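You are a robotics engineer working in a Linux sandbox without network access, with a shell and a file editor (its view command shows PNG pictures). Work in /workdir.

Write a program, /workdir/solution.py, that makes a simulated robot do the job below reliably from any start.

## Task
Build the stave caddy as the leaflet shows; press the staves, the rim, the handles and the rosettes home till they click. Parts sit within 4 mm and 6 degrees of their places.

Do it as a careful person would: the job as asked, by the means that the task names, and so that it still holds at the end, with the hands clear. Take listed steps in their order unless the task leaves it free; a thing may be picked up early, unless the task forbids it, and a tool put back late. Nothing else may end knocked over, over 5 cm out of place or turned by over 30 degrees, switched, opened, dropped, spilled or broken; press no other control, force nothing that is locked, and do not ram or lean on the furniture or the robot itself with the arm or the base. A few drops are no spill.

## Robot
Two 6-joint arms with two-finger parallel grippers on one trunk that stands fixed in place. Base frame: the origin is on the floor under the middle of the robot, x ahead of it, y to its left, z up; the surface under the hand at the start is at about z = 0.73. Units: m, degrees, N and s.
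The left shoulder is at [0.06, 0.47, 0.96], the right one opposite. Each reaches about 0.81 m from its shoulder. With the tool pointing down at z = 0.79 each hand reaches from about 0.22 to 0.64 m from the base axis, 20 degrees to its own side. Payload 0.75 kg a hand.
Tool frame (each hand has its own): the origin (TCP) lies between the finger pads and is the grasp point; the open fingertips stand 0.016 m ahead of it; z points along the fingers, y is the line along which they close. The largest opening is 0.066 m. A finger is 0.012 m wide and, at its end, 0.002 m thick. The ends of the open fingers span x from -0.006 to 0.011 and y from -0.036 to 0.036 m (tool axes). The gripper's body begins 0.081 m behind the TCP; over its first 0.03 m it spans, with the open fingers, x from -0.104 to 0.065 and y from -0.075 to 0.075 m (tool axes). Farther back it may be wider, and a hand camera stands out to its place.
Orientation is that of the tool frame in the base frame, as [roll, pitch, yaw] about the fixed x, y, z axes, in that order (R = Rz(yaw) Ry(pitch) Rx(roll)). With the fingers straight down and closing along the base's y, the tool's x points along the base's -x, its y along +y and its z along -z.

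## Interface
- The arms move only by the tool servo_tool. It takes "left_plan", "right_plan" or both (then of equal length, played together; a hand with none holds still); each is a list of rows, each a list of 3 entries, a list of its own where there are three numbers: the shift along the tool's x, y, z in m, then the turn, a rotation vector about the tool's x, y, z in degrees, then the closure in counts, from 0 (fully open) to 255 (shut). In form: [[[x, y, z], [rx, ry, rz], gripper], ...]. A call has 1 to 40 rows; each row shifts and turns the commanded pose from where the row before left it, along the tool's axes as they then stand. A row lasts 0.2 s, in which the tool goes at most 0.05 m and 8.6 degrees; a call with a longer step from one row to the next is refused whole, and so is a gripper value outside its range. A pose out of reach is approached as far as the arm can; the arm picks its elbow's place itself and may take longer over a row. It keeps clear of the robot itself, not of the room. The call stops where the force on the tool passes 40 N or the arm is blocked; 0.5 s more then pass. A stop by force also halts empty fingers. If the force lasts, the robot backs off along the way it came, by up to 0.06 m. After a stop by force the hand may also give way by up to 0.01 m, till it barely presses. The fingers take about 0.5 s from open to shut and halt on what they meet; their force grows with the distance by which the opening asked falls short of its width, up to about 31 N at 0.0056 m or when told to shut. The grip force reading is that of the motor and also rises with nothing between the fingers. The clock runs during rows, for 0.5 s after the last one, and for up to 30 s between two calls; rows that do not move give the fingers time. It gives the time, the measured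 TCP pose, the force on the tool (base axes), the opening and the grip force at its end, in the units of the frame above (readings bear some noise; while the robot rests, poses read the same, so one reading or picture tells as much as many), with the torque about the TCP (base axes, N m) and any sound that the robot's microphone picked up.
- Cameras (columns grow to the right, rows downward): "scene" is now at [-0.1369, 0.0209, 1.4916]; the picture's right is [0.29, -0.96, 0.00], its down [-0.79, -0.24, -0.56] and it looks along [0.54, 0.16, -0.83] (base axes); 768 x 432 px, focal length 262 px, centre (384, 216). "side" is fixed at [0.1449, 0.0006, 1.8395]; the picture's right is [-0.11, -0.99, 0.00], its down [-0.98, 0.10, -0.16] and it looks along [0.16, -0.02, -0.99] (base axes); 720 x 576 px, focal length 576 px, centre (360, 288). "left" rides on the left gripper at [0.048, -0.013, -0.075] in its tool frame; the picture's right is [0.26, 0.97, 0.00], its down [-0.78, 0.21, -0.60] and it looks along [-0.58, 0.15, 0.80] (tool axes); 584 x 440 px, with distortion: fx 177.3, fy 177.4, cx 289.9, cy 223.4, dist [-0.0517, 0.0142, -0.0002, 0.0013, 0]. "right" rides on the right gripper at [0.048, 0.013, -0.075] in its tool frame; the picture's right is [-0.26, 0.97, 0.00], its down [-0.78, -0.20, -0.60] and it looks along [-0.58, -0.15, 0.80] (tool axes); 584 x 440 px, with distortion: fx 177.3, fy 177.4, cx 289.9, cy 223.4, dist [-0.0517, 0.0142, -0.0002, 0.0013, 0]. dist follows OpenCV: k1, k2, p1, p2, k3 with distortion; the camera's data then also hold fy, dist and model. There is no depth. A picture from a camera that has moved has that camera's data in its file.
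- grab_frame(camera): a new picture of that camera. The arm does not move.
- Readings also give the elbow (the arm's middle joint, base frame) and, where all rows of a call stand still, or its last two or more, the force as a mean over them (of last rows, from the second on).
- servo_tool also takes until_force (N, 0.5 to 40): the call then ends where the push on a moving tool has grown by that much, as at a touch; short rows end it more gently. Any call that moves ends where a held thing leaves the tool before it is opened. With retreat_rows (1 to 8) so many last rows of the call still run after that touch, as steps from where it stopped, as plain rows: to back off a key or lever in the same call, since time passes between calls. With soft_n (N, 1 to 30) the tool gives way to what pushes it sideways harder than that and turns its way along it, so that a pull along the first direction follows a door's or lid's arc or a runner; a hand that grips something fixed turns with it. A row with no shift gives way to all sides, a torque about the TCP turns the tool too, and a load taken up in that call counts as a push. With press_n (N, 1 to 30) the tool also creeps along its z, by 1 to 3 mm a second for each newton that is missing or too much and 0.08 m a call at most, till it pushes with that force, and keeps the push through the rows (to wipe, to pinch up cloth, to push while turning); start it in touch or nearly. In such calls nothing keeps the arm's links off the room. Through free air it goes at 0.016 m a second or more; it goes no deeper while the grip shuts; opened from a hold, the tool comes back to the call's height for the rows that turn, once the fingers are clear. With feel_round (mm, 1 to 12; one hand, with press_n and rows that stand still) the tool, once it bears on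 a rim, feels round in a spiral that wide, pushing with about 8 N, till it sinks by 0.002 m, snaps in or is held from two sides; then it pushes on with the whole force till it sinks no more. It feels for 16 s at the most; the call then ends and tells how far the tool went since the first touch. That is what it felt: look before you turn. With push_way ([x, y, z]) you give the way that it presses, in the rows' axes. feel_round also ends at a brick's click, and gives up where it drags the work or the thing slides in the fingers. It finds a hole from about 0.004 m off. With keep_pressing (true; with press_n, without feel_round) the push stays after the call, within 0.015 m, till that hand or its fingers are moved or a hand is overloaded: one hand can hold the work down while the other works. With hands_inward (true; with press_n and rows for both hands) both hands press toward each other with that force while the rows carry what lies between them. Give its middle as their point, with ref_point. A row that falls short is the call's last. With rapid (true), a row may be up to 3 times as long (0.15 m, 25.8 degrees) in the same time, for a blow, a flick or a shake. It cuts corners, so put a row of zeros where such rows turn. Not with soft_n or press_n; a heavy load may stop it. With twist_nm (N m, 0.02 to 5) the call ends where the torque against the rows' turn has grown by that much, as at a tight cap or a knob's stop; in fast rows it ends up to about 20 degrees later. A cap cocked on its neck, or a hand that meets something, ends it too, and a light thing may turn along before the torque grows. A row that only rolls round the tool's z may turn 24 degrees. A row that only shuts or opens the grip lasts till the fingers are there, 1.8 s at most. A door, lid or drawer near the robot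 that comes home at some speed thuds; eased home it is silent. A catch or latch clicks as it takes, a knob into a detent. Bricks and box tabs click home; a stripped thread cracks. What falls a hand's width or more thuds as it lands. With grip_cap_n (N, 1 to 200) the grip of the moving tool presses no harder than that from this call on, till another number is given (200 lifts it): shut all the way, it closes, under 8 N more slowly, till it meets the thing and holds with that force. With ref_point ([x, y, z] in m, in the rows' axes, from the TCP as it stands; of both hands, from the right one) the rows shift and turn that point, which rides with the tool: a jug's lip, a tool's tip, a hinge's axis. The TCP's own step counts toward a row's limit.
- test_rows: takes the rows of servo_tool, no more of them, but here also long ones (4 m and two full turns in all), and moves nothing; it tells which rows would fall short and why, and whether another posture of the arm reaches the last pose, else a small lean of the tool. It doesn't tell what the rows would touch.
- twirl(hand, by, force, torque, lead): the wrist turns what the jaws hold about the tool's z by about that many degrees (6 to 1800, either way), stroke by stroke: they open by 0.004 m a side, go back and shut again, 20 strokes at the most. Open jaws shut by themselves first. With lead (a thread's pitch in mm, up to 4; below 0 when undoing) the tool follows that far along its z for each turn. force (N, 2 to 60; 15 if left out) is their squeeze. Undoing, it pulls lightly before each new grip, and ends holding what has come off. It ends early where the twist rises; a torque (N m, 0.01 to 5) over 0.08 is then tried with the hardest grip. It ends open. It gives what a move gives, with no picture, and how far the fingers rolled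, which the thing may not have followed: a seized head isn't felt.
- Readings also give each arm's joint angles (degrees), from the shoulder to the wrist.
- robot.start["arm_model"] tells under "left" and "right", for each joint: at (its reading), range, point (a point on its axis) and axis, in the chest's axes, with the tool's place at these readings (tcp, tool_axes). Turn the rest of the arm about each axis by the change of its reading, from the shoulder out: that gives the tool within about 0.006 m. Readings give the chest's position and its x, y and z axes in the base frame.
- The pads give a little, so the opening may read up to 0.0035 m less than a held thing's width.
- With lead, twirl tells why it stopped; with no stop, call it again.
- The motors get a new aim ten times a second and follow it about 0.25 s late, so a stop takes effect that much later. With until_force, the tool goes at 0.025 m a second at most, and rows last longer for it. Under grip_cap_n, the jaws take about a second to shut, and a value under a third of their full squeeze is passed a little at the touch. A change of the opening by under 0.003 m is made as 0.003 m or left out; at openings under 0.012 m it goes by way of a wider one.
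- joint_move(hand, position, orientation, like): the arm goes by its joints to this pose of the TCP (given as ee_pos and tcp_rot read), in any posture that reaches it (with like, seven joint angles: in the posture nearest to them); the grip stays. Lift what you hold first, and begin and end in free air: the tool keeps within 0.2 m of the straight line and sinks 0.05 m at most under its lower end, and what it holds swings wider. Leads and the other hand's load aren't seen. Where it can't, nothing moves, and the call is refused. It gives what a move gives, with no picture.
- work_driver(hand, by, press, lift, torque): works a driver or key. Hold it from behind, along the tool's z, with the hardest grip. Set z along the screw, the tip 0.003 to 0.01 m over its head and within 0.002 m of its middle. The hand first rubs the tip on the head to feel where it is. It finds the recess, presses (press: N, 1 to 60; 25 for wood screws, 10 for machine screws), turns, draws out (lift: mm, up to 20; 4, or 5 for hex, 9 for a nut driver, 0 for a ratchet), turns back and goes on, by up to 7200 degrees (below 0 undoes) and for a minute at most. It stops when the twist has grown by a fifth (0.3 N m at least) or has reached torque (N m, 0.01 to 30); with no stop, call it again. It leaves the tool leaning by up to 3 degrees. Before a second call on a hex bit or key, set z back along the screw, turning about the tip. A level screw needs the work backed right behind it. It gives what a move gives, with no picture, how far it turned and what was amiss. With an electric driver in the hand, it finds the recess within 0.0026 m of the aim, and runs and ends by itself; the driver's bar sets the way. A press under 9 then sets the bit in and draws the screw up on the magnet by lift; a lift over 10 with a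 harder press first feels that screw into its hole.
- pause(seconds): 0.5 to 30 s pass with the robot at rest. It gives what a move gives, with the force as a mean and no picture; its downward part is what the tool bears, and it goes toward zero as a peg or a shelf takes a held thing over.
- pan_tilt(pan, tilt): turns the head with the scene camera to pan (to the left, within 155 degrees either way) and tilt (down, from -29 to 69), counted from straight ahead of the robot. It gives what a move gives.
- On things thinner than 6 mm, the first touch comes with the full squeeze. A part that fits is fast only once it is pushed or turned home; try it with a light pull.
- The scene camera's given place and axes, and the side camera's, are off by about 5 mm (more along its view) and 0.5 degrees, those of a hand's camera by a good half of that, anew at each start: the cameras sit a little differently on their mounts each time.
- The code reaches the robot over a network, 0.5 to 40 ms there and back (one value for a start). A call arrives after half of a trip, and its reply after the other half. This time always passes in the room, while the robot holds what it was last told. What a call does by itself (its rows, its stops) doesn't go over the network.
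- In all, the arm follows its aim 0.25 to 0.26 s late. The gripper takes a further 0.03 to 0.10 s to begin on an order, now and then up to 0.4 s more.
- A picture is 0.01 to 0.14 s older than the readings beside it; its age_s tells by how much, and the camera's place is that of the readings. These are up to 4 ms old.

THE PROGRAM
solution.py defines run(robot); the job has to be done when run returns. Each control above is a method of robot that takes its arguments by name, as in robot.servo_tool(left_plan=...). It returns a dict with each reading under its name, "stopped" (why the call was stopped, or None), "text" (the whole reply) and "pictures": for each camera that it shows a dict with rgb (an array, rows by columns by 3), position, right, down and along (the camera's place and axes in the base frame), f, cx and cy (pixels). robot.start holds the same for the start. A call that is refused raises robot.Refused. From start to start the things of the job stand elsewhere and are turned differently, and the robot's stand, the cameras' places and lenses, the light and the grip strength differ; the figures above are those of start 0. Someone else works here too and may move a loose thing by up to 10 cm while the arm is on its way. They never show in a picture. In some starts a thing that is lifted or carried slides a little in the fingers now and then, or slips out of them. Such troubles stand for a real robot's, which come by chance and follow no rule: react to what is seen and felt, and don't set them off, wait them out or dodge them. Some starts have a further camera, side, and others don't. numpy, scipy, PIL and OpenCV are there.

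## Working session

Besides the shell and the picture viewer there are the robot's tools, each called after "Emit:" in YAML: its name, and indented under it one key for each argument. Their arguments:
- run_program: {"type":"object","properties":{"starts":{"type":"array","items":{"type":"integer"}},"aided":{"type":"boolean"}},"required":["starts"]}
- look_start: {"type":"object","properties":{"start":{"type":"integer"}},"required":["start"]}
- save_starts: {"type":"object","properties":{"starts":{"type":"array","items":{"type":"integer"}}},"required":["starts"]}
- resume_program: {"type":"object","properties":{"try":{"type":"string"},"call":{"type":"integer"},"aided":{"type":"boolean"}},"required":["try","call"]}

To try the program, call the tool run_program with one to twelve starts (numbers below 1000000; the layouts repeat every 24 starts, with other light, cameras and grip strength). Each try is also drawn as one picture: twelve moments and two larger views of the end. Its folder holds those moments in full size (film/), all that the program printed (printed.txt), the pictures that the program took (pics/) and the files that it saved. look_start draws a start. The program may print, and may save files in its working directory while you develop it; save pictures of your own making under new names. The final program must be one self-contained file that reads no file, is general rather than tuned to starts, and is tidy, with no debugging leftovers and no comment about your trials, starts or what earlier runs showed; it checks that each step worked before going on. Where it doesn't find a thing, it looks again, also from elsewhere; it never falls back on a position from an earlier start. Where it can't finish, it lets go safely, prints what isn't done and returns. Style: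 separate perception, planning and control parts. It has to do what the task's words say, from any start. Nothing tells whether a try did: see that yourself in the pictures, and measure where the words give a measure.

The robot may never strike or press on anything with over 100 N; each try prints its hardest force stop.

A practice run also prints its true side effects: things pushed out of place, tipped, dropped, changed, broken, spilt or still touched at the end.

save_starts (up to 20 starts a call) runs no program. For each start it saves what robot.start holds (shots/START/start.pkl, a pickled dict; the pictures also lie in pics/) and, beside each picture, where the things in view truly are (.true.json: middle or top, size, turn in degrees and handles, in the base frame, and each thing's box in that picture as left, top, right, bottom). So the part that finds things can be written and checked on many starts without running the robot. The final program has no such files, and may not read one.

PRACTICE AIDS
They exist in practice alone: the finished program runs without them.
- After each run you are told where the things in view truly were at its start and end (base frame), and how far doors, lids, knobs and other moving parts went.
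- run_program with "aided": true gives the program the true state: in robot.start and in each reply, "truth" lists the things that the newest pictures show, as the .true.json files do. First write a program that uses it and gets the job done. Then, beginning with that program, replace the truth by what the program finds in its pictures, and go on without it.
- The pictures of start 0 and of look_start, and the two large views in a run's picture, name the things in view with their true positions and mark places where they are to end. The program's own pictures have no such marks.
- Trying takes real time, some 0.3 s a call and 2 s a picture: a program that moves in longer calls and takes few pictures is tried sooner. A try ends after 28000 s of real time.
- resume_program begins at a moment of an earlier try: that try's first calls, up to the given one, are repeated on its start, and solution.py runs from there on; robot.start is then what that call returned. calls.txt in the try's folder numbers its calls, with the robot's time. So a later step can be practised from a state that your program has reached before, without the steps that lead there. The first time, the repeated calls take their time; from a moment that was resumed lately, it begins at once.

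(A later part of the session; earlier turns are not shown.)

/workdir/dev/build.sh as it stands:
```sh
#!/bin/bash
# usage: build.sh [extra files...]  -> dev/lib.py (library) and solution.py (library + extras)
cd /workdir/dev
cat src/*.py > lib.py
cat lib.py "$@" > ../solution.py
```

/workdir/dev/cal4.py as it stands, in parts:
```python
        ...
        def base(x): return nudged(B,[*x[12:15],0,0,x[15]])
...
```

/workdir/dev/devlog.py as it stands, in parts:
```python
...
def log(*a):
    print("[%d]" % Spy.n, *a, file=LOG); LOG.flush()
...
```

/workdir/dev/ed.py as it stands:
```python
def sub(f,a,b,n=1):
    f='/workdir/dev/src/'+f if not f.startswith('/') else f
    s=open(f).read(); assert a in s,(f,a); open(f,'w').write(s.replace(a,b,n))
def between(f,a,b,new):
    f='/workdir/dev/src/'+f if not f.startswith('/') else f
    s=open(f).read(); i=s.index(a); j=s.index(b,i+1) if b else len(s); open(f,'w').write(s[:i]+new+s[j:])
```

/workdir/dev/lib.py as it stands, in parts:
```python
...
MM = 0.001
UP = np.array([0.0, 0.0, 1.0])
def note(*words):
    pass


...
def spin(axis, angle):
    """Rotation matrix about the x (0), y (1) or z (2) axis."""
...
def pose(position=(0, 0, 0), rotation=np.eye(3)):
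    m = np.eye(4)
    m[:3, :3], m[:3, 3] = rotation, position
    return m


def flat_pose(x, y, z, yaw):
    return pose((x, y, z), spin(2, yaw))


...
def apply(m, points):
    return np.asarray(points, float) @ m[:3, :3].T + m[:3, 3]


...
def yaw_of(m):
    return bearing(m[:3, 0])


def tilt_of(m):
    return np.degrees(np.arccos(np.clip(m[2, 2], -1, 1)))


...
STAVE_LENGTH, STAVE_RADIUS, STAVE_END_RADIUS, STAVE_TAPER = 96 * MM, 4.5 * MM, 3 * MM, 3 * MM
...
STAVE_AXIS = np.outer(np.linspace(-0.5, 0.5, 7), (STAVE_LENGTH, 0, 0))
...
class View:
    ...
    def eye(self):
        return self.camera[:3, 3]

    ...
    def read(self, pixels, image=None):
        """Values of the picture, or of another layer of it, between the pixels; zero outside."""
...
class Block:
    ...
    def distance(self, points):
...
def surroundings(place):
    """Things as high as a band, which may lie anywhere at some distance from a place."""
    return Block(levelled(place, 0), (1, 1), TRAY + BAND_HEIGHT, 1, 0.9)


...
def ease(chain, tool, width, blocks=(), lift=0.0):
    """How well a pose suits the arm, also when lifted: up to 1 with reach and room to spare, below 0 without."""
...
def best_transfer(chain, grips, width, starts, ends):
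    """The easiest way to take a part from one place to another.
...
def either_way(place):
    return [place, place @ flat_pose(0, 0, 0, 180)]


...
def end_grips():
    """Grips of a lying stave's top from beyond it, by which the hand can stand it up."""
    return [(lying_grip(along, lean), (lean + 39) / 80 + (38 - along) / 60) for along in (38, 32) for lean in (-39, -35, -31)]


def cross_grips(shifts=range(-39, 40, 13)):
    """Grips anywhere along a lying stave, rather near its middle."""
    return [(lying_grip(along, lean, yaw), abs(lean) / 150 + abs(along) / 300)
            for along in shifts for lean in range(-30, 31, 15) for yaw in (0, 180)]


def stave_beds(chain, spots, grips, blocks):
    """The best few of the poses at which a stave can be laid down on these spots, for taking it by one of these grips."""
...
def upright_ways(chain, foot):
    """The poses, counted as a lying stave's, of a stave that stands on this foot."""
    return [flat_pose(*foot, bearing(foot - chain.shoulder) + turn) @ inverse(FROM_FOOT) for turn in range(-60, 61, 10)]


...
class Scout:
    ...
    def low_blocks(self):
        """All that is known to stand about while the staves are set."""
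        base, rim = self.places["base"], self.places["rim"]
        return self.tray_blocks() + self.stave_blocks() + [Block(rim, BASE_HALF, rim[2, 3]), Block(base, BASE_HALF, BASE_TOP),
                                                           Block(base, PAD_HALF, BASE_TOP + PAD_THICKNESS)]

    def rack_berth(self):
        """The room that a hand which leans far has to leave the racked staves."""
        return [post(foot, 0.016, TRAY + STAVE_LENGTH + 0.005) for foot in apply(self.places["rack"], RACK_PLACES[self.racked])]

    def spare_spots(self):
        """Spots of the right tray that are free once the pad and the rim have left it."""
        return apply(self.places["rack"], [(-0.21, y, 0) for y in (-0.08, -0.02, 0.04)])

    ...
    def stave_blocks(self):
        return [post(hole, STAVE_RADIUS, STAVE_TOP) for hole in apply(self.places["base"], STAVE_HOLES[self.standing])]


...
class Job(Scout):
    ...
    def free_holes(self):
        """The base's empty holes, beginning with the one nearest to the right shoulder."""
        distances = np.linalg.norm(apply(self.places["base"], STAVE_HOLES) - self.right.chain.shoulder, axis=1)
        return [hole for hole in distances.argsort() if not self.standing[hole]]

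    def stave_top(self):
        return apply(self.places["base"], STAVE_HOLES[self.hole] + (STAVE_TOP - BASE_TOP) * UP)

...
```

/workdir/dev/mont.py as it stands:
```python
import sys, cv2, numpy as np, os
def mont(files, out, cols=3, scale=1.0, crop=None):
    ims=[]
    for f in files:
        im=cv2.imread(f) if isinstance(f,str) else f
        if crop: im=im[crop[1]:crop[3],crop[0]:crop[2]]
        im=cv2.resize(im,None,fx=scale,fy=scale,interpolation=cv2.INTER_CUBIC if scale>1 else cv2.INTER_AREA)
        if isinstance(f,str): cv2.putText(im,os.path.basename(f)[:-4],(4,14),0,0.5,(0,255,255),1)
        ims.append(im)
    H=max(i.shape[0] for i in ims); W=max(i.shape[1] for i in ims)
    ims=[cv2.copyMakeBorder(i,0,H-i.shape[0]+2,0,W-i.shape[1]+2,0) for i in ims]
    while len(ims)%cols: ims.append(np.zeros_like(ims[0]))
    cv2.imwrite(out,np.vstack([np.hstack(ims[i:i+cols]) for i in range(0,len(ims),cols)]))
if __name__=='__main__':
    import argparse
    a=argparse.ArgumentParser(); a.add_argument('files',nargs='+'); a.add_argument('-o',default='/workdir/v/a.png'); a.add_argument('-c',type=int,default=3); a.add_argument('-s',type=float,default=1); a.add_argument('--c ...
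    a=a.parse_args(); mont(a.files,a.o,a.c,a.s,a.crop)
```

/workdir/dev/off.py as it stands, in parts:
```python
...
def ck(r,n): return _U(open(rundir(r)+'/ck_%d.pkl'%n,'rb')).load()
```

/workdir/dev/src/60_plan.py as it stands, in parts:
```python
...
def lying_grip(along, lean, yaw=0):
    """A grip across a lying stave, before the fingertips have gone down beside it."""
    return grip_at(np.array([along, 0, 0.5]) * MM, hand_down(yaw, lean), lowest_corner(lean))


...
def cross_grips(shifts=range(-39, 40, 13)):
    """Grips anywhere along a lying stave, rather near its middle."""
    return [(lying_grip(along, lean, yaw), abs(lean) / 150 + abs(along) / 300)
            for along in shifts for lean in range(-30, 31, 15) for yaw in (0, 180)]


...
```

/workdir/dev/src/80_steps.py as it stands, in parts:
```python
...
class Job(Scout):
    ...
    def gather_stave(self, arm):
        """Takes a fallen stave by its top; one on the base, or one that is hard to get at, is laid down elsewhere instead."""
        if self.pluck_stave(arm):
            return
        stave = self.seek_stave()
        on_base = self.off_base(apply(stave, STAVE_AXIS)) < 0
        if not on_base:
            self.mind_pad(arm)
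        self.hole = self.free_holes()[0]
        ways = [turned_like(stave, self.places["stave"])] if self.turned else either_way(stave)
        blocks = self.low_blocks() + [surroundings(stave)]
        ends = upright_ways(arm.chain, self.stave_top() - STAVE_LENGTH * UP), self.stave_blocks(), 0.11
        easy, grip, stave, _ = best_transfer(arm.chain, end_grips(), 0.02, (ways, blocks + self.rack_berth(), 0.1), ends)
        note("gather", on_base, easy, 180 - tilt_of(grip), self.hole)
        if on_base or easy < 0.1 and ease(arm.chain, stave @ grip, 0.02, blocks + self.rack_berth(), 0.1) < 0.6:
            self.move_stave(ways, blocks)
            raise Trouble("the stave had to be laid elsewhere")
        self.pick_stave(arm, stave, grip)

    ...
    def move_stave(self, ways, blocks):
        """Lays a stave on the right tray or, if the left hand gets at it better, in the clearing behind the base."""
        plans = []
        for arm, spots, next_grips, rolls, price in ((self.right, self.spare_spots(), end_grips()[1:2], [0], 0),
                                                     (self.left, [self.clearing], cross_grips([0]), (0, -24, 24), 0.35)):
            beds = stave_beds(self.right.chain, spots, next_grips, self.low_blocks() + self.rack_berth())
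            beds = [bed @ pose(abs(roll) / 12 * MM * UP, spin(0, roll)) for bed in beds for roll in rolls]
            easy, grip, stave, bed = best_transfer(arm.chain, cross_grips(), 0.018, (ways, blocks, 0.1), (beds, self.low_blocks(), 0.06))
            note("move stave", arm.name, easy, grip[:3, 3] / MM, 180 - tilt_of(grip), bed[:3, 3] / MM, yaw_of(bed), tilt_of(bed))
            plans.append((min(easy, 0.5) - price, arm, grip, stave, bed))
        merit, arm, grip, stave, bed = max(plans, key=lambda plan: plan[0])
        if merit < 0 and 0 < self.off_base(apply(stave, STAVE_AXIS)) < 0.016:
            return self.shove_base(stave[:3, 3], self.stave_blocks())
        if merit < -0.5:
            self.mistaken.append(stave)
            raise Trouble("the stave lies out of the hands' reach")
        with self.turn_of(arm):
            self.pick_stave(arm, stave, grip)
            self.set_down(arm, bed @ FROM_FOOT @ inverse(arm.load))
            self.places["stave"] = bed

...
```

```bash
cd /workdir/dev; cat > /tmp/q.py <<'EOF'
from off import *
import re
seen=set()
for d in sorted(glob.glob('/workdir/runs/0[78]*'))[::-1]:
    s=int(d.split('start')[1])
    if s%24 in seen or not os.path.exists(d+'/log.txt'): continue
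    m=re.findall(r'\[(\d+)\] checkpoint stave', open(d+'/log.txt').read())
    m=[n for n in m if os.path.exists(d+'/ck_%s.pkl'%n)]
    if len(m)<9: continue
    try: job=ck(d,int(m[s%9]))
    except Exception as e: continue
    if not hasattr(job,'clearing'): continue
    seen.add(s%24)
    self=job; arm=job.right; self.hole=self.free_holes()[0]; self.racked[np.flatnonzero(self.racked)[0]]=False
    blocks = self.low_blocks() + self.rack_berth()
    starts = upright_ways(arm.chain, self.stave_top() - STAVE_LENGTH * UP), self.stave_blocks(), 0.11
    beds = stave_beds(arm.chain, [self.clearing], end_grips()[1:2], blocks)
    e1, grip, stave, bed = best_transfer(arm.chain, end_grips(), 0.02, starts, (beds, blocks, 0.1))
    e0, _, _, bed0 = best_transfer(arm.chain, end_grips(), 0.02, starts, ([either_way(b)[1] for b in beds], blocks, 0.1))
    ways=[either_way(bed)[1]]
    b2=self.low_blocks()+[surroundings(bed)]
    e2=best_transfer(arm.chain, end_grips(), 0.02, (ways, b2 + self.rack_berth(), 0.1), starts)[0]
    e02=best_transfer(arm.chain, end_grips(), 0.02, ([either_way(bed0)[1]], b2 + self.rack_berth(), 0.1), starts)[0]
    beds = stave_beds(arm.chain, self.spare_spots(), end_grips()[1:2], blocks)
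    e3=best_transfer(arm.chain, cross_grips(), 0.018, (ways, b2, 0.1), (beds, self.low_blocks(), 0.06))[0]
    print(s%24, self.standing.sum(), self.clearing[:2], "lay %.2f yaw %d direct %.2f move %.2f | across lay %.2f yaw %d direct %.2f"%(e1,yaw_of(bed),e2,e3,e0,yaw_of(bed0),e02), flush=True)
EOF
timeout 550 ./py /tmp/q.py
```

```text
10 8 [0.45 0.01] lay -0.36 yaw -149 direct -0.70 move 0.52 | across lay -0.64 yaw 29 direct -0.38
11 3 [ 0.45 -0.02] lay 0.33 yaw -59 direct -0.86 move -0.67 | across lay -0.69 yaw 29 direct -0.18
16 2 [ 0.45 -0.02] lay -0.05 yaw -135 direct -0.66 move 0.67 | across lay -0.64 yaw 44 direct -0.07
12 7 [ 0.45 -0.02] lay 0.90 yaw -75 direct -0.75 move 0.70 | across lay -0.69 yaw 89 direct 0.41
0 4 [ 0.45 -0.02] lay 0.17 yaw -149 direct -0.67 move 0.82 | across lay -0.67 yaw 29 direct 0.17
23 3 [ 0.5  -0.02] lay 0.90 yaw -105 direct -0.66 move 0.72 | across lay -0.65 yaw 75 direct 0.79
19 8 [ 0.5  -0.02] lay -0.30 yaw -149 direct -0.71 move 0.24 | across lay -0.62 yaw 44 direct -0.69
3 1 [0.45 0.02] lay 0.69 yaw -149 direct -0.67 move 0.69 | across lay -0.63 yaw 29 direct 0.42
1 2 [0.45 0.01] lay -0.16 yaw -165 direct -0.71 move -0.48 | across lay -0.65 yaw 14 direct -0.16
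9 1 [ 0.55 -0.02] lay 0.84 yaw -120 direct -0.64 move 0.63 | across lay -0.61 yaw 29 direct 0.24
7 8 [ 0.45 -0.02] lay 0.34 yaw -90 direct -0.77 move 0.78 | across lay -0.77 yaw 89 direct -0.15
6 7 [ 0.45 -0.02] lay 0.09 yaw -59 direct -0.87 move 0.32 | across lay -0.69 yaw 44 direct -0.25
5 6 [ 0.5  -0.02] lay -9.96 yaw -135 direct -0.65 move 0.58 | across lay -0.64 yaw 44 direct -9.96
8 3 [0.49 0.02] lay 0.12 yaw -165 direct -0.65 move 0.43 | across lay -0.64 yaw 14 direct 0.12
4 8 [ 0.52 -0.01] lay -0.31 yaw -149 direct -0.70 move 0.02 | across lay -0.65 yaw 44 direct -10.13
2 6 [ 0.48 -0.02] lay 0.72 yaw -75 direct -0.73 move 0.13 | across lay -0.70 yaw 104 direct 0.49
22 2 [ 0.48 -0.02] lay 0.84 yaw -149 direct -0.68 move 0.79 | across lay -0.63 yaw 44 direct -0.65
20 3 [ 0.48 -0.02] lay 0.89 yaw -90 direct -0.71 move 0.73 | across lay -0.65 yaw 75 direct 0.41
17 9 [ 0.45 -0.04] lay -0.07 yaw -75 direct -0.80 move -0.35 | across lay -0.75 yaw 75 direct -0.20
15 7 [ 0.53 -0.02] lay 0.63 yaw -120 direct -0.65 move 0.58 | across lay -0.63 yaw 59 direct 0.63
14 6 [ 0.48 -0.02] lay 0.70 yaw -75 direct -0.73 move 0.45 | across lay -0.70 yaw 104 direct 0.41
13 5 [ 0.53 -0.03] lay 0.63 yaw -120 direct -0.67 move 0.71 | across lay -0.61 yaw 44 direct -0.75
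21 7 [ 0.53 -0.02] lay 0.70 yaw -105 direct -0.70 move 0.63 | across lay -0.65 yaw 75 direct 0.44
18 4 [0.53 0.01] lay 0.41 yaw -149 direct -0.63 move 0.33 | across lay -0.59 yaw 29 direct 0.41
```

```bash
cd /workdir/dev; cat > /tmp/q.py <<'EOF'
from off import *
import re,sys
seen=set()
for d in sorted(glob.glob('/workdir/runs/0[78]*'))[::-1]:
    s=int(d.split('start')[1])
    if s%24 in seen or s%2!=int(sys.argv[1]) or not os.path.exists(d+'/log.txt'): continue
    m=re.findall(r'\[(\d+)\] checkpoint stave', open(d+'/log.txt').read())
    m=[n for n in m if os.path.exists(d+'/ck_%s.pkl'%n)]
    if len(m)<9: continue
    try: job=ck(d,int(m[s%9]))
    except Exception as e: continue
    if not hasattr(job,'clearing'): continue
    seen.add(s%24); t0=time.time()
    self=job; arm=job.right; ch=arm.chain; self.hole=self.free_holes()[0]; self.racked[np.flatnonzero(self.racked)[0]]=False
    blocks = self.low_blocks() + self.rack_berth()
    starts = upright_ways(arm.chain, self.stave_top() - STAVE_LENGTH * UP), self.stave_blocks(), 0.11
    beds = stave_beds(arm.chain, self.spare_spots(), end_grips()[1:2], blocks)
    e1, grip, stave, bed = best_transfer(arm.chain, end_grips(), 0.02, starts, (beds, blocks, 0.1))
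    G=cross_grips()
    at_bed=np.array([max(ease(ch,b@g,0.018,self.low_blocks(),0.06) for b in beds)-p for g,p in G])
    good=[(g,e) for (g,p),e in zip(G,at_bed) if e>at_bed.max()-0.6]
    def move(b):
        b2=self.low_blocks()+[surroundings(b)]; w=either_way(b)[1]
        return max(min(ease(ch,w@g,0.018,b2,0.1),e) for g,e in good)
    cands=[flat_pose(*spot + STAVE_RADIUS * UP, yaw) for spot in [*self.spare_spots(), self.clearing] for yaw in range(0, 360, 15)]
    lay=[min(min(bl.distance(apply(c, STAVE_AXIS)).min() for bl in blocks)/0.02, ease(ch,c@grip,0.02,blocks,0.1)) for c in cands]
    sc=[(min(l,move(c)),l,k) for k,(c,l) in enumerate(zip(cands,lay)) if l>0]
    best=max(sc,default=(-9,0,0)); c=cands[best[2]]
    print(s%24, self.standing.sum(), "now: lay %.2f yaw %d move %.2f | joint %.2f lay %.2f spot %d yaw %d"%(e1,yaw_of(bed),move(bed),best[0],best[1],best[2]//24,yaw_of(c)), len(good), len(sc), "%.0fs"%(time.time()-t0), flush=True)
EOF
(timeout 550 ./py /tmp/q.py 0 > /tmp/o0 &  timeout 550 ./py /tmp/q.py 1 > /tmp/o1; wait); cat /tmp/o0 /tmp/o1 | sort -n
```

```text
0 4 now: lay 0.90 yaw -14 move 1.00 | joint 1.00 lay 1.00 spot 0 yaw -14 70 13 2s
1 2 now: lay 0.90 yaw -45 move -0.26 | joint -0.05 lay 1.00 spot 0 yaw -30 23 5 1s
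2 6 now: lay 0.90 yaw -30 move 1.00 | joint 1.00 lay 1.00 spot 0 yaw -30 54 12 2s
3 1 now: lay 0.90 yaw 90 move 1.00 | joint 1.00 lay 1.00 spot 0 yaw -30 70 7 2s
4 8 now: lay 0.53 yaw -30 move 1.00 | joint 1.00 lay 1.00 spot 0 yaw -30 70 16 3s
5 6 now: lay 0.90 yaw -30 move 1.00 | joint 1.00 lay 1.00 spot 0 yaw -30 70 13 3s
6 7 now: lay 0.30 yaw -30 move 1.00 | joint 1.00 lay 1.00 spot 0 yaw -30 70 14 3s
7 8 now: lay 0.35 yaw -59 move 1.00 | joint 1.00 lay 1.00 spot 0 yaw -59 70 21 3s
8 3 now: lay 0.90 yaw -45 move 1.00 | joint 1.00 lay 1.00 spot 0 yaw -30 68 6 1s
9 1 now: lay 0.90 yaw -45 move 1.00 | joint 1.00 lay 1.00 spot 0 yaw -45 70 13 2s
10 8 now: lay 0.90 yaw 105 move 1.00 | joint 1.00 lay 1.00 spot 0 yaw -59 70 14 2s
11 3 now: lay 0.90 yaw -45 move -0.99 | joint -0.69 lay 0.33 spot 3 yaw -59 18 6 1s
12 7 now: lay 0.90 yaw -30 move 1.00 | joint 1.00 lay 1.00 spot 0 yaw -30 70 19 3s
13 5 now: lay 0.90 yaw -30 move 1.00 | joint 1.00 lay 1.00 spot 0 yaw -59 70 16 3s
14 6 now: lay 0.90 yaw -59 move 1.00 | joint 1.00 lay 1.00 spot 0 yaw -59 70 15 2s
15 7 now: lay 0.90 yaw -30 move 1.00 | joint 1.00 lay 1.00 spot 1 yaw -30 70 27 4s
16 2 now: lay 0.90 yaw -30 move 1.00 | joint 0.52 lay 0.52 spot 0 yaw -30 48 3 1s
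17 9 now: lay -0.06 yaw -30 move -0.90 | joint -0.23 lay 0.59 spot 3 yaw -59 24 13 1s
18 4 now: lay 0.90 yaw -30 move 1.00 | joint 1.00 lay 1.00 spot 0 yaw -30 70 18 3s
19 8 now: lay 0.82 yaw -30 move 1.00 | joint 1.00 lay 1.00 spot 0 yaw -30 70 15 4s
20 3 now: lay 0.90 yaw -30 move 1.00 | joint 1.00 lay 1.00 spot 0 yaw -30 70 19 3s
21 7 now: lay 0.90 yaw -30 move 1.00 | joint 1.00 lay 1.00 spot 0 yaw -30 70 18 2s
22 2 now: lay 0.90 yaw -45 move 1.00 | joint 1.00 lay 1.00 spot 0 yaw -45 70 10 2s
23 3 now: lay 0.90 yaw -30 move 1.00 | joint 1.00 lay 1.00 spot 0 yaw -30 70 19 3s
```

```bash
cd /workdir/dev; cat > /tmp/e.py <<'EOF'
from ed import *
between("80_steps.py", '''        """Lays a stave on the right tray or, if the left hand''', '''        merit, arm, grip, stave, bed = max(plans''', '''        """Lays a stave on the right tray or, as a first step, with either hand in the clearing behind the base."""
        chain, low, plans = self.right.chain, self.low_blocks(), []
        beds = stave_beds(chain, self.spare_spots(), end_grips()[1:2], low + self.rack_berth())
        onward = sorted(cross_grips((-26, 0, 26)), key=lambda grip: -max(ease(chain, bed @ grip[0], 0.018, low, 0.06) for bed in beds))
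        halts = [halt @ pose(abs(roll) / 12 * MM * UP, spin(0, roll))
                 for halt in stave_beds(chain, [self.clearing], onward[:8], low + self.rack_berth()) for roll in (0, -24, 24)]
        for arm, ends, price in ((self.right, beds, 0), (self.right, halts[::3], 0.33), (self.left, halts, 0.35)):
            easy, grip, stave, bed = best_transfer(arm.chain, cross_grips(), 0.018, (ways, blocks, 0.1), (ends, low, 0.06))
            note("move stave", arm.name, easy, grip[:3, 3] / MM, 180 - tilt_of(grip), bed[:3, 3] / MM, yaw_of(bed), tilt_of(bed))
            plans.append((min(easy, 0.5) - price, arm, grip, stave, bed))
''')
EOF
./py /tmp/e.py; ./build.sh; cat > /tmp/q.py <<'EOF'
from off import *
import re,sys,lib
seen=set()
lib.note=lambda *w: print("    ",*[round(float(x),2) if isinstance(x,(float,np.floating)) else x for x in w])
class Stop(Exception): pass
for d in sorted(glob.glob('/workdir/runs/0[78]*'))[::-1]:
    s=int(d.split('start')[1])
    if s in seen or s%24 not in (1,11,17,0) or not os.path.exists(d+'/log.txt'): continue
    m=re.findall(r'\[(\d+)\] checkpoint stave', open(d+'/log.txt').read())
    m=[n for n in m if os.path.exists(d+'/ck_%s.pkl'%n)]
    if len(m)<9: continue
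    try: job=ck(d,int(m[s%9]))
    except Exception as e: continue
    if not hasattr(job,'clearing'): continue
    seen.add(s); t0=time.time()
    self=job; arm=job.right; ch=arm.chain; self.hole=self.free_holes()[0]; self.racked[np.flatnonzero(self.racked)[0]]=False
    blocks = self.low_blocks() + self.rack_berth()
    starts = upright_ways(arm.chain, self.stave_top() - STAVE_LENGTH * UP), self.stave_blocks(), 0.11
    beds = stave_beds(arm.chain, self.spare_spots(), end_grips()[1:2], blocks)
    e1, grip, stave, bed = best_transfer(arm.chain, end_grips(), 0.02, starts, (beds, blocks, 0.1))
    print(s, s%24, e1)
    self.places["stave"]=either_way(bed)[1]
    Job.turn_of=lambda self,arm: contextlib.nullcontext()
    def pick(self,arm,st,g): arm.load=np.eye(4)
    Job.pick_stave=pick; Job.set_down=lambda *a: None
    for k in range(3):
        st=self.places["stave"]; b2=self.low_blocks()+[surroundings(st)]
        e=best_transfer(arm.chain, end_grips(), 0.02, ([st], b2 + self.rack_berth(), 0.1), starts)
        print("  at", st[:2,3], yaw_of(st), "gather", e[0], ease(ch,st@e[1],0.02,b2+self.rack_berth(),0.1))
        if e[0]>0.1 or ease(ch,st@e[1],0.02,b2+self.rack_berth(),0.1)>0.6: break
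        try: self.move_stave([st],b2)
        except Trouble as t: print(t); break
EOF
timeout 550 ./py /tmp/q.py
```

```text
299 11 0.8995803406664653
  at [ 0.24 -0.37] 134.99999999999997 gather -9.484168014965011 -10.430474071909652
     move stave right -0.88 [13.   0.  17.1] 0.0 [ 240.91 -372.86  741.11] -60.0 0.0
     move stave right -0.59 [-39.    0.   17.1] 0.0 [454.   -19.94 734.5 ] -120.0 0.0
     move stave left -0.63 [-39.    0.   17.1] 0.0 [454.   -19.94 736.5 ] -120.0 24.0
the stave lies out of the hands' reach
264 0 0.9005436330744899
  at [ 0.29 -0.35] 165.00000000000003 gather -10.657171405013404 -11.768395344709578
     move stave right 0.97 [ 0.   0.  17.1] 0.0 [ 292.68 -350.54  744.21] -90.0 0.0
     move stave right 0.82 [ 1.5  -0.   18.09] 15.0 [454.   -19.52 734.5 ] 75.0 0.0
     move stave left -0.55 [ 0.   0.  17.1] 0.0 [454.   -19.52 736.5 ] 90.0 24.0
  at [ 0.29 -0.35] -90.00000000000001 gather 0.8435134320055943 1.0
145 1 0.9016068137349289
  at [ 0.25 -0.31] 134.99999999999997 gather -9.31751092490608 -10.234020417879176
     move stave right -0.49 [40.5  -0.   18.09] 15.0 [ 248.96 -314.07  742.42] -45.0 0.0
     move stave right -0.47 [-26.    0.   17.1] 0.0 [454.     8.77 734.5 ] -135.0 0.0
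     move stave left -0.49 [-26.    0.   17.1] 0.0 [454.     8.77 736.5 ] -150.0 24.0
  at [ 0.25 -0.31] -45.000000000000014 gather 0.6011669321409846 1.0
131 11 0.8996051098995701
  at [ 0.24 -0.37] 149.99999999999997 gather -9.49410396453352 -10.434945699213138
     move stave right -0.69 [-40.5    0.    18.09] 15.0 [ 240.99 -371.81  741.49] 0.0 0.0
     move stave right -0.56 [-26.    0.   17.1] 0.0 [480.   -19.89 734.5 ] -135.0 0.0
     move stave left -0.58 [-26.    0.   17.1] 0.0 [480.   -19.89 736.5 ] -120.0 24.0
the stave lies out of the hands' reach
121 1 0.901959260013756
  at [ 0.25 -0.32] 149.99999999999997 gather -9.289538860367541 -10.195317893527267
     move stave right 0.29 [-40.5    0.    18.09] 15.0 [ 249.66 -322.84  742.68] 0.0 0.0
     move stave right -0.48 [-26.    0.   17.1] 0.0 [480.    10.35 734.5 ] -120.0 0.0
     move stave left -0.5 [-26.    0.   17.1] 0.0 [480.    10.35 736.5 ] -120.0 24.0
  at [ 0.25 -0.32] 0.0 gather 0.5912926545216308 1.0
120 0 0.900730526756187
  at [ 0.29 -0.35] 165.00000000000003 gather -10.654235061931459 -11.765210428027343
     move stave right 0.97 [ 0.   0.  17.1] 0.0 [ 292.3  -350.59  744.21] -90.0 0.0
     move stave right 0.73 [-24.5   -0.    18.09] 15.0 [480.   -19.97 734.5 ] 75.0 0.0
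     move stave left -0.48 [ 0.   0.  17.1] 0.0 [480.   -19.97 736.5 ] 60.0 24.0
  at [ 0.29 -0.35] -90.00000000000001 gather 0.8436932813376103 1.0
97 1 0.9019270201950693
  at [ 0.25 -0.32] 149.99999999999997 gather -9.281785878773237 -10.186773196470007
     move stave right 0.27 [-40.5    0.    18.09] 15.0 [ 249.31 -255.21  742.74] 0.0 0.0
     move stave right -0.48 [-26.    0.   17.1] 0.0 [480.     9.97 734.5 ] -135.0 0.0
     move stave left -0.5 [-26.    0.   17.1] 0.0 [480.     9.97 736.5 ] -135.0 24.0
  at [ 0.25 -0.26] 0.0 gather 0.5890973195402825 1.0
96 0 0.8998376560669348
  at [ 0.29 -0.37] 165.00000000000003 gather -11.315642376801522 -12.498340521735571
     move stave right 0.96 [ 0.   0.  17.1] 0.0 [ 294.47 -367.56  743.98] -90.0 0.0
     move stave right 0.74 [-24.5   -0.    18.09] 15.0 [480.   -19.35 734.5 ] 75.0 0.0
     move stave left -0.56 [26.   0.  17.1] 0.0 [480.   -19.35 736.5 ] 75.0 24.0
  at [ 0.29 -0.37] -90.00000000000001 gather 0.8428942643565168 1.0
107 11 0.21054799236873645
  at [ 0.24 -0.37] 149.99999999999997 gather -9.572753527251669 -10.451606530383511
     move stave right -0.62 [-40.5    0.    18.09] 15.0 [ 241.5  -372.55  741.38] 0.0 0.0
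     move stave right -0.55 [-26.    0.   17.1] 0.0 [480.   -19.72 734.5 ] -135.0 0.0
     move stave left -0.58 [-26.    0.   17.1] 0.0 [480.   -19.72 736.5 ] -120.0 24.0
the stave lies out of the hands' reach
89 17 -0.06119296926476832
  at [ 0.24 -0.46] 149.99999999999997 gather -10.475202056831947 -11.549317344992502
     move stave right -0.68 [-26.    0.   17.1] 0.0 [ 242.05 -458.47  742.62] -15.0 0.0
     move stave right -0.45 [-26.    0.   17.1] 0.0 [452.   -35.23 734.5 ] -75.0 0.0
     move stave left -0.76 [-39.    0.   17.1] 0.0 [452.   -35.23 736.5 ] -105.0 24.0
the stave lies out of the hands' reach
73 1 0.9016435898225045
  at [ 0.25 -0.31] 134.99999999999997 gather -9.287859211013913 -10.203080954717697
     move stave right -0.46 [40.5  -0.   18.09] 15.0 [ 248.56 -308.44  742.63] -45.0 0.0
     move stave right -0.47 [-26.    0.   17.1] 0.0 [488.     7.57 734.5 ] -135.0 0.0
     move stave left -0.48 [-26.    0.   17.1] 0.0 [488.     7.57 736.5 ] -135.0 24.0
  at [ 0.25 -0.31] -45.000000000000014 gather 0.6168675752156736 1.0
```

```bash
cd /workdir/dev; cat > /tmp/e.py <<'EOF'
from ed import *
between("80_steps.py", '''        """Lays a stave on the right tray or, as a first''', '''        merit, arm, grip, stave, bed = max(plans''', '''        """Lays a stave on the right tray or, if the left hand gets at it better, in the clearing behind the base."""
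        plans = []
        for arm, spots, next_grips, rolls, price in ((self.right, self.spare_spots(), end_grips()[1:2], [0], 0),
                                                     (self.left, [self.clearing], cross_grips([0]), (0, -24, 24), 0.35)):
            beds = stave_beds(self.right.chain, spots, next_grips, self.low_blocks() + self.rack_berth())
            beds = [bed @ pose(abs(roll) / 12 * MM * UP, spin(0, roll)) for bed in beds for roll in rolls]
            easy, grip, stave, bed = best_transfer(arm.chain, cross_grips(), 0.018, (ways, blocks, 0.1), (beds, self.low_blocks(), 0.06))
            note("move stave", arm.name, easy, grip[:3, 3] / MM, 180 - tilt_of(grip), bed[:3, 3] / MM, yaw_of(bed), tilt_of(bed))
            plans.append((min(easy, 0.5) - price, arm, grip, stave, bed))
''')
sub("60_plan.py", '''    return [(lying_grip(along, lean, yaw), abs(lean) / 150 + abs(along) / 300)
            for along in shifts for lean in range(-30, 31, 15) for yaw in (0, 180)]''', '''    return [(lying_grip(along, lean, yaw), abs(lean) / 150 + abs(along) / 300)
            for along in shifts for lean in (-30, -15, -6, 0, 6, 15, 30) for yaw in (0, 180)]''')
EOF
./py /tmp/e.py; ./build.sh; sed -i 's/(1,11,17,0)/(1,11,17)/' /tmp/q.py; timeout 550 ./py /tmp/q.py | grep -v left
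```

```text
299 11 0.8995803406664653
  at [ 0.24 -0.37] 134.99999999999997 gather -9.484168014965011 -10.430474071909652
     move stave right -0.88 [13.   0.  17.1] 0.0 [ 240.91 -372.86  741.11] -60.0 0.0
the stave lies out of the hands' reach
145 1 0.9016068137349289
  at [ 0.25 -0.31] 134.99999999999997 gather -9.31751092490608 -10.234020417879176
     move stave right -0.38 [-30.23   0.    17.64] 6.0 [ 248.96 -314.07  742.42] -45.0 0.0
  at [ 0.25 -0.31] -45.000000000000014 gather 0.6011669321409846 1.0
131 11 0.8996051098995701
  at [ 0.24 -0.37] 149.99999999999997 gather -9.49410396453352 -10.434945699213138
     move stave right -0.23 [-30.23   0.    17.64] 6.0 [ 240.99 -371.81  741.49] 0.0 0.0
  at [ 0.24 -0.37] 0.0 gather 0.6670172276896718 1.0
121 1 0.901959260013756
  at [ 0.25 -0.32] 149.99999999999997 gather -9.289538860367541 -10.195317893527267
     move stave right 0.29 [-40.5    0.    18.09] 15.0 [ 249.66 -322.84  742.68] 0.0 0.0
  at [ 0.25 -0.32] 0.0 gather 0.5912926545216308 1.0
97 1 0.9019270201950693
  at [ 0.25 -0.32] 149.99999999999997 gather -9.281785878773237 -10.186773196470007
     move stave right 0.27 [-40.5    0.    18.09] 15.0 [ 249.31 -255.21  742.74] 0.0 0.0
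  at [ 0.25 -0.26] 0.0 gather 0.5890973195402825 1.0
107 11 0.21054799236873645
  at [ 0.24 -0.37] 149.99999999999997 gather -9.572753527251669 -10.451606530383511
     move stave right -0.24 [-30.23   0.    17.64] 6.0 [ 241.5  -372.55  741.38] 0.0 0.0
  at [ 0.24 -0.37] 0.0 gather 0.10111420072959104 0.10879977362722718
89 17 -0.06119296926476832
  at [ 0.24 -0.46] 149.99999999999997 gather -10.475202056831947 -11.549317344992502
     move stave right -0.33 [-30.23   0.    17.64] 6.0 [ 242.05 -458.47  742.62] -15.0 0.0
  at [ 0.24 -0.46] -14.999999999999996 gather -0.13125405469059578 0.2943875098314951
     move stave right 0.86 [21.77  0.   17.64] 6.0 [ 242.05 -458.47  742.62] -15.0 0.0
  at [ 0.24 -0.46] -14.999999999999996 gather -0.13125405469059578 0.2943875098314951
     move stave right 0.86 [21.77  0.   17.64] 6.0 [ 242.05 -458.47  742.62] -15.0 0.0
73 1 0.9016435898225045
  at [ 0.25 -0.31] 134.99999999999997 gather -9.287859211013913 -10.203080954717697
     move stave right -0.39 [-30.23   0.    17.64] 6.0 [ 248.56 -308.44  742.63] -45.0 0.0
  at [ 0.25 -0.31] -45.000000000000014 gather 0.6168675752156736 1.0
```

```bash
cd /workdir/dev; cat > /tmp/e.py <<'EOF'
from ed import *
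sub("80_steps.py", "if on_base or easy < 0.1 and ease(", "if on_base or easy < 0.15 - self.tries / 20 and ease(")
EOF
./py /tmp/e.py; ./build.sh devlog.py e30.py e31.py; python -c "import lib"; tail -22 ../solution.py | head -5
```

```text
def rows_to(self, aim, eased):
    rows = _rows_to(self, aim, eased)
    if DROP[0] is not None and self.closure == 255:
        for row in rows:
            DROP[0] -= 1
```

Emit:
run_program:
  starts: [156,157,158,159,160,162,227]
  aided: true

```text
start 156: the program ran to its end; ended at 3413 s after 1567 calls; force stops 0; side effects: none; picture: runs/095_start156/film.png
truly, at the start (base frame, m): drilled caddy base middle [0.509, -0.051, 0.739], turned 96.0 degrees; lining pad middle [0.321, -0.518, 0.745], turned 26.0 degrees; plaited band middle [0.51, 0.147, 0.747], turned -91.0 degrees; plaited band middle [0.352, 0.309, 0.747], turned -91.0 degrees; plaited band middle [0.532, 0.294, 0.747], turned 7.0 degrees; plaited band middle [0.347, 0.116, 0.747], turned 4.0 degrees; wooden stave middle [0.507, -0.28, 0.786], turned -90.0 degrees; wooden stave middle [0.507, -0.33, 0.786], turned -90.0 degrees; wooden stave middle [0.506, -0.38, 0.786], turned -90.0 degrees; wooden stave middle [0.506, -0.43, 0.786], turned -90.0 degrees; wooden stave middle [0.506, -0.48, 0.786], turned -90.0 degrees; wooden stave middle [0.552, -0.28, 0.786], turned -90.0 degrees; wooden stave middle [0.552, -0.33, 0.786], turned -90.0 degrees; wooden stave middle [0.551, -0.38, 0.786], turned -90.0 degrees; wooden stave middle [0.551, -0.43, 0.786], turned -90.0 degrees; wooden stave middle [0.551, -0.48, 0.786], turned -90.0 degrees
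truly, at the end (base frame, m): drilled caddy base middle [0.311, -0.024, 0.739], turned 167.0 degrees; lining pad middle [0.311, -0.025, 0.755], turned -13.0 degrees; plaited band middle [0.51, 0.147, 0.747], turned -91.0 degrees; plaited band middle [0.352, 0.309, 0.747], turned -91.0 degrees; plaited band middle [0.532, 0.294, 0.747], turned 7.0 degrees; plaited band middle [0.346, 0.118, 0.747], turned 4.0 degrees; wooden stave middle [0.355, 0.004, 0.784], turned -50.0 degrees; wooden stave middle [0.32, 0.013, 0.784], turned -44.0 degrees; wooden stave middle [0.368, -0.019, 0.784], turned -5.0 degrees; wooden stave middle [0.285, 0.021, 0.784], turned -33.0 degrees; wooden stave middle [0.263, 0.006, 0.784], turned -9.0 degrees; wooden stave middle [0.359, -0.054, 0.784], turned -50.0 degrees; wooden stave middle [0.004, -0.17, 0.05], turned 66.0 degrees; wooden stave middle [0.551, -0.38, 0.786], turned -90.0 degrees; wooden stave middle [0.551, -0.43, 0.786], turned -90.0 degrees; wooden stave middle [0.551, -0.48, 0.786], turned -90.0 degrees
Stopped, as it does not come to sit right. Not done: the staves, the bands, the rim, the handles, the rosettes.

start 157: the program ran to its end; ended at 2453 s after 1142 calls; force stops 0; side effects: none; picture: runs/095_start157/film.png
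truly, at the start (base frame, m): drilled caddy base middle [0.539, -0.002, 0.739], turned 130.0 degrees; lining pad middle [0.366, -0.417, 0.745], turned -88.0 degrees; plaited band middle [0.55, 0.214, 0.747], turned -91.0 degrees; plaited band middle [0.383, 0.373, 0.747], turned 84.0 degrees; plaited band middle [0.553, 0.374, 0.747], turned -91.0 degrees; plaited band middle [0.414, 0.231, 0.747], turned 4.0 degrees; wooden stave middle [0.555, -0.226, 0.786], turned -88.0 degrees; wooden stave middle [0.556, -0.276, 0.786], turned -88.0 degrees; wooden stave middle [0.558, -0.326, 0.786], turned -88.0 degrees; wooden stave middle [0.56, -0.376, 0.786], turned -88.0 degrees; wooden stave middle [0.561, -0.425, 0.786], turned -88.0 degrees; wooden stave middle [0.599, -0.224, 0.786], turned -88.0 degrees; wooden stave middle [0.601, -0.274, 0.786], turned -88.0 degrees; wooden stave middle [0.603, -0.324, 0.786], turned -88.0 degrees; wooden stave middle [0.605, -0.374, 0.786], turned -88.0 degrees; wooden stave middle [0.606, -0.424, 0.786], turned -88.0 degrees
truly, at the end (base frame, m): drilled caddy base middle [0.358, -0.023, 0.739], turned 174.0 degrees; lining pad middle [0.357, -0.022, 0.755], turned 174.0 degrees; plaited band middle [0.55, 0.214, 0.747], turned -91.0 degrees; plaited band middle [0.383, 0.373, 0.747], turned 84.0 degrees; plaited band middle [0.553, 0.374, 0.747], turned -91.0 degrees; plaited band middle [0.414, 0.231, 0.747], turned 4.0 degrees; wooden stave middle [0.398, 0.012, 0.784], turned -56.0 degrees; wooden stave middle [0.414, -0.01, 0.784], turned -30.0 degrees; wooden stave middle [0.362, 0.015, 0.784], turned -40.0 degrees; wooden stave middle [0.134, -0.12, 0.05], turned 137.0 degrees; wooden stave middle [0.561,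 -0.425, 0.786], turned -88.0 degrees; wooden stave middle [0.599, -0.224, 0.786], turned -88.0 degrees; wooden stave middle [0.601, -0.274, 0.786], turned -88.0 degrees; wooden stave middle [0.603, -0.324, 0.786], turned -88.0 degrees; wooden stave middle [0.605, -0.374, 0.786], turned -88.0 degrees; wooden stave middle [0.606, -0.424, 0.786], turned -88.0 degrees
Stopped, as it does not come to sit right. Not done: the staves, the bands, the rim, the handles, the rosettes.

start 158: the program ran to its end; ended at 1498 s after 778 calls; force stops 0; side effects: none; picture: runs/095_start158/film.png
truly, at the start (base frame, m): drilled caddy base middle [0.355, -0.015, 0.739], turned -12.0 degrees; lining pad middle [0.27, -0.456, 0.745], turned 74.0 degrees; plaited band middle [0.474, 0.198, 0.747], turned -87.0 degrees; plaited band middle [0.28, 0.354, 0.747], turned -154.0 degrees; plaited band middle [0.466, 0.358, 0.747], turned -87.0 degrees; plaited band middle [0.315, 0.189, 0.747], turned -87.0 degrees; wooden stave middle [0.478, -0.217, 0.786], turned -89.0 degrees; wooden stave middle [0.478, -0.267, 0.786], turned -89.0 degrees; wooden stave middle [0.479, -0.317, 0.786], turned -89.0 degrees; wooden stave middle [0.479, -0.367, 0.786], turned -89.0 degrees; wooden stave middle [0.48, -0.417, 0.786], turned -89.0 degrees; wooden stave middle [0.523, -0.217, 0.786], turned -89.0 degrees; wooden stave middle [0.523, -0.267, 0.786], turned -89.0 degrees; wooden stave middle [0.524, -0.317, 0.786], turned -89.0 degrees; wooden stave middle [0.524, -0.367, 0.786], turned -89.0 degrees; wooden stave middle [0.525, -0.417, 0.786], turned -89.0 degrees
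truly, at the end (base frame, m): drilled caddy base middle [0.307, -0.024, 0.739], turned -14.0 degrees; lining pad middle [0.307, -0.024, 0.755], turned -14.0 degrees; plaited band middle [0.474, 0.198, 0.747], turned -87.0 degrees; plaited band middle [0.28, 0.354, 0.747], turned -154.0 degrees; plaited band middle [0.466, 0.358, 0.747], turned -87.0 degrees; plaited band middle [0.315, 0.189, 0.747], turned -87.0 degrees; wooden stave middle [0.351, 0.004, 0.784], turned -60.0 degrees; wooden stave middle [0.316, 0.013, 0.784], turned -42.0 degrees; wooden stave middle [0.23, -0.397, 0.743], turned 179.0 degrees; wooden stave middle [0.479, -0.367, 0.786], turned -89.0 degrees; wooden stave middle [0.48, -0.417, 0.786], turned -89.0 degrees; wooden stave middle [0.523, -0.217, 0.786], turned -89.0 degrees; wooden stave middle [0.523, -0.267, 0.786], turned -89.0 degrees; wooden stave middle [0.524, -0.317, 0.786], turned -89.0 degrees; wooden stave middle [0.524, -0.367, 0.786], turned -89.0 degrees; wooden stave middle [0.525, -0.417, 0.786], turned -89.0 degrees
Stopped, as it does not come to sit right. Not done: the staves, the bands, the rim, the handles, the rosettes.

start 159: the program ran to its end; ended at 2389 s after 1281 calls; force stops 0; side effects: none; picture: runs/095_start159/film.png
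truly, at the start (base frame, m): drilled caddy base middle [0.549, -0.061, 0.739], turned 159.0 degrees; lining pad middle [0.377, -0.342, 0.745], turned 129.0 degrees; plaited band middle [0.579, 0.132, 0.747], turned -14.0 degrees; plaited band middle [0.41, 0.345, 0.747], turned -90.0 degrees; plaited band middle [0.57, 0.345, 0.747], turned -90.0 degrees; plaited band middle [0.384, 0.176, 0.747], turned 64.0 degrees; wooden stave middle [0.576, -0.225, 0.786], turned -90.0 degrees; wooden stave middle [0.576, -0.275, 0.786], turned -90.0 degrees; wooden stave middle [0.577, -0.325, 0.786], turned -90.0 degrees; wooden stave middle [0.577, -0.375, 0.786], turned -90.0 degrees; wooden stave middle [0.577, -0.425, 0.786], turned -90.0 degrees; wooden stave middle [0.621, -0.224, 0.786], turned -90.0 degrees; wooden stave middle [0.621, -0.274, 0.786], turned -90.0 degrees; wooden stave middle [0.622, -0.324, 0.786], turned -90.0 degrees; wooden stave middle [0.622, -0.374, 0.786], turned -90.0 degrees; wooden stave middle [0.622, -0.424, 0.786], turned -90.0 degrees
truly, at the end (base frame, m): drilled caddy base middle [0.35, -0.036, 0.739], turned 166.0 degrees; lining pad middle [0.35, -0.035, 0.755], turned 166.0 degrees; plaited band middle [0.579, 0.132, 0.747], turned -14.0 degrees; plaited band middle [0.41, 0.345, 0.747], turned -90.0 degrees; plaited band middle [0.57, 0.345, 0.747], turned -90.0 degrees; plaited band middle [0.384, 0.176, 0.747], turned 64.0 degrees; wooden stave middle [0.306, -0.065, 0.784], turned -149.0 degrees; wooden stave middle [0.394, -0.008, 0.784], turned -49.0 degrees; wooden stave middle [0.407, -0.032, 0.784], turned -40.0 degrees; wooden stave middle [0.36, 0.001, 0.784], turned -43.0 degrees; wooden stave middle [0.341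, -0.073, 0.784], turned -54.0 degrees; wooden stave middle [0.325, 0.009, 0.784], turned -47.0 degrees; wooden stave middle [0.398, -0.067, 0.784], turned -62.0 degrees; wooden stave middle [0.302, -0.006, 0.784], turned -44.0 degrees; wooden stave middle [0.294, -0.041, 0.784], turned -19.0 degrees; wooden stave middle [0.376, -0.082, 0.784], turned -52.0 degrees
Stopped, as test over. Not done: the staves, the bands, the rim, the handles, the rosettes.

start 160: the program ran to its end; ended at 2542 s after 1306 calls; force stops 0; side effects: none; picture: runs/095_start160/film.png
truly, at the start (base frame, m): drilled caddy base middle [0.518, 0.02, 0.739], turned -78.0 degrees; lining pad middle [0.337, -0.392, 0.745], turned -54.0 degrees; plaited band middle [0.504, 0.212, 0.747], turned 81.0 degrees; plaited band middle [0.347, 0.395, 0.747], turned -91.0 degrees; plaited band middle [0.542, 0.393, 0.747], turned -97.0 degrees; plaited band middle [0.342, 0.219, 0.747], turned -53.0 degrees; wooden stave middle [0.525, -0.175, 0.786], turned -90.0 degrees; wooden stave middle [0.525, -0.225, 0.786], turned -90.0 degrees; wooden stave middle [0.525, -0.275, 0.786], turned -90.0 degrees; wooden stave middle [0.525, -0.325, 0.786], turned -90.0 degrees; wooden stave middle [0.525, -0.375, 0.786], turned -90.0 degrees; wooden stave middle [0.57, -0.175, 0.786], turned -90.0 degrees; wooden stave middle [0.57, -0.225, 0.786], turned -90.0 degrees; wooden stave middle [0.57, -0.275, 0.786], turned -90.0 degrees; wooden stave middle [0.57, -0.325, 0.786], turned -90.0 degrees; wooden stave middle [0.57, -0.375, 0.786], turned -90.0 degrees
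truly, at the end (base frame, m): drilled caddy base middle [0.331, -0.035, 0.739], turned -12.0 degrees; lining pad middle [0.333, -0.037, 0.755], turned -12.0 degrees; plaited band middle [0.504, 0.212, 0.747], turned 81.0 degrees; plaited band middle [0.347, 0.395, 0.747], turned -91.0 degrees; plaited band middle [0.542, 0.393, 0.747], turned -97.0 degrees; plaited band middle [0.342, 0.219, 0.747], turned -53.0 degrees; wooden stave middle [0.375, -0.005, 0.784], turned -75.0 degrees; wooden stave middle [0.388, -0.029, 0.784], turned -35.0 degrees; wooden stave middle [0.288, -0.064, 0.784], turned -45.0 degrees; wooden stave middle [0.323, -0.072, 0.784], turned -30.0 degrees; wooden stave middle [0.339, 0.002, 0.784], turned -49.0 degrees; wooden stave middle [0.304, 0.01, 0.784], turned -60.0 degrees; wooden stave middle [0.38, -0.064, 0.784], turned -57.0 degrees; wooden stave middle [0.282, -0.006, 0.784], turned -59.0 degrees; wooden stave middle [0.359, -0.08, 0.784], turned -46.0 degrees; wooden stave middle [0.275, -0.041, 0.784], turned 135.0 degrees
Stopped, as test over. Not done: the staves, the bands, the rim, the handles, the rosettes.

start 162: the program ran to its end; ended at 1660 s after 917 calls; force stops 0; side effects: none; picture: runs/095_start162/film.png
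truly, at the start (base frame, m): drilled caddy base middle [0.528, 0.03, 0.739], turned 169.0 degrees; lining pad middle [0.392, -0.351, 0.745], turned 95.0 degrees; plaited band middle [0.561, 0.236, 0.747], turned -111.0 degrees; plaited band middle [0.403, 0.482, 0.747], turned -2.0 degrees; plaited band middle [0.574, 0.458, 0.747], turned -91.0 degrees; plaited band middle [0.411, 0.3, 0.747], turned -91.0 degrees; wooden stave middle [0.58, -0.126, 0.786], turned -90.0 degrees; wooden stave middle [0.581, -0.176, 0.786], turned -90.0 degrees; wooden stave middle [0.581, -0.226, 0.786], turned -90.0 degrees; wooden stave middle [0.582, -0.276, 0.786], turned -90.0 degrees; wooden stave middle [0.582, -0.326, 0.786], turned -90.0 degrees; wooden stave middle [0.625, -0.126, 0.786], turned -90.0 degrees; wooden stave middle [0.626, -0.176, 0.786], turned -90.0 degrees; wooden stave middle [0.626, -0.226, 0.786], turned -90.0 degrees; wooden stave middle [0.627, -0.276, 0.786], turned -90.0 degrees; wooden stave middle [0.627, -0.326, 0.786], turned -90.0 degrees
truly, at the end (base frame, m): drilled caddy base middle [0.395, 0.001, 0.739], turned 166.0 degrees; lining pad middle [0.395, -0.001, 0.755], turned 164.0 degrees; plaited band middle [0.561, 0.236, 0.747], turned -111.0 degrees; plaited band middle [0.403, 0.482, 0.747], turned -2.0 degrees; plaited band middle [0.574, 0.458, 0.747], turned -91.0 degrees; plaited band middle [0.411, 0.3, 0.747], turned -91.0 degrees; wooden stave middle [0.351, -0.027, 0.784], turned -104.0 degrees; wooden stave middle [0.439, 0.029, 0.784], turned -59.0 degrees; wooden stave middle [0.452, 0.005, 0.784], turned -38.0 degrees; wooden stave middle [0.338, -0.003, 0.784], turned 73.0 degrees; wooden stave middle [0.404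, 0.038, 0.784], turned -54.0 degrees; wooden stave middle [0.369, 0.047, 0.784], turned -64.0 degrees; wooden stave middle [0.443, -0.03, 0.784], turned -65.0 degrees; wooden stave middle [0.386, -0.036, 0.784], turned -159.0 degrees; wooden stave middle [0.347, 0.031, 0.784], turned -43.0 degrees; wooden stave middle [0.421, -0.045, 0.784], turned -54.0 degrees
Stopped, as test over. Not done: the staves, the bands, the rim, the handles, the rosettes.

start 227: the program ran to its end; ended at 1296 s after 710 calls; force stops 0; side effects: none; picture: runs/095_start227/film.png
truly, at the start (base frame, m): drilled caddy base middle [0.36, -0.018, 0.739], turned -160.0 degrees; lining pad middle [0.211, -0.399, 0.745], turned -164.0 degrees; plaited band middle [0.422, 0.179, 0.747], turned -4.0 degrees; plaited band middle [0.227, 0.376, 0.747], turned -169.0 degrees; plaited band middle [0.498, 0.382, 0.747], turned 5.0 degrees; plaited band middle [0.273, 0.213, 0.747], turned -76.0 degrees; wooden stave middle [0.425, -0.196, 0.786], turned -91.0 degrees; wooden stave middle [0.424, -0.246, 0.786], turned -91.0 degrees; wooden stave middle [0.423, -0.296, 0.786], turned -91.0 degrees; wooden stave middle [0.423, -0.346, 0.786], turned -91.0 degrees; wooden stave middle [0.422, -0.396, 0.786], turned -91.0 degrees; wooden stave middle [0.47, -0.197, 0.786], turned -91.0 degrees; wooden stave middle [0.469, -0.247, 0.786], turned -91.0 degrees; wooden stave middle [0.468, -0.297, 0.786], turned -91.0 degrees; wooden stave middle [0.468, -0.347, 0.786], turned -91.0 degrees; wooden stave middle [0.467, -0.397, 0.786], turned -91.0 degrees
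truly, at the end (base frame, m): drilled caddy base middle [0.312, 0.014, 0.739], turned 171.0 degrees; lining pad middle [0.311, 0.012, 0.755], turned 170.0 degrees; plaited band middle [0.422, 0.179, 0.747], turned -4.0 degrees; plaited band middle [0.227, 0.376, 0.747], turned -169.0 degrees; plaited band middle [0.498, 0.382, 0.747], turned 5.0 degrees; plaited band middle [0.273, 0.213, 0.747], turned -76.0 degrees; wooden stave middle [0.219, -0.12, 0.735], turned -94.0 degrees; wooden stave middle [0.427, -0.239, 0.786], turned -93.0 degrees; wooden stave middle [0.425, -0.289, 0.786], turned -92.0 degrees; wooden stave middle [0.423, -0.339, 0.786], turned -93.0 degrees; wooden stave middle [0.42, -0.389, 0.786], turned -93.0 degrees; wooden stave middle [0.474, -0.191, 0.786], turned -92.0 degrees; wooden stave middle [0.472, -0.241, 0.786], turned -93.0 degrees; wooden stave middle [0.47, -0.291, 0.786], turned -93.0 degrees; wooden stave middle [0.468, -0.341, 0.786], turned -93.0 degrees; wooden stave middle [0.465, -0.391, 0.786], turned -93.0 degrees
Stopped, as it does not come to sit right. Not done: the staves, the bands, the rim, the handles, the rosettes.
```

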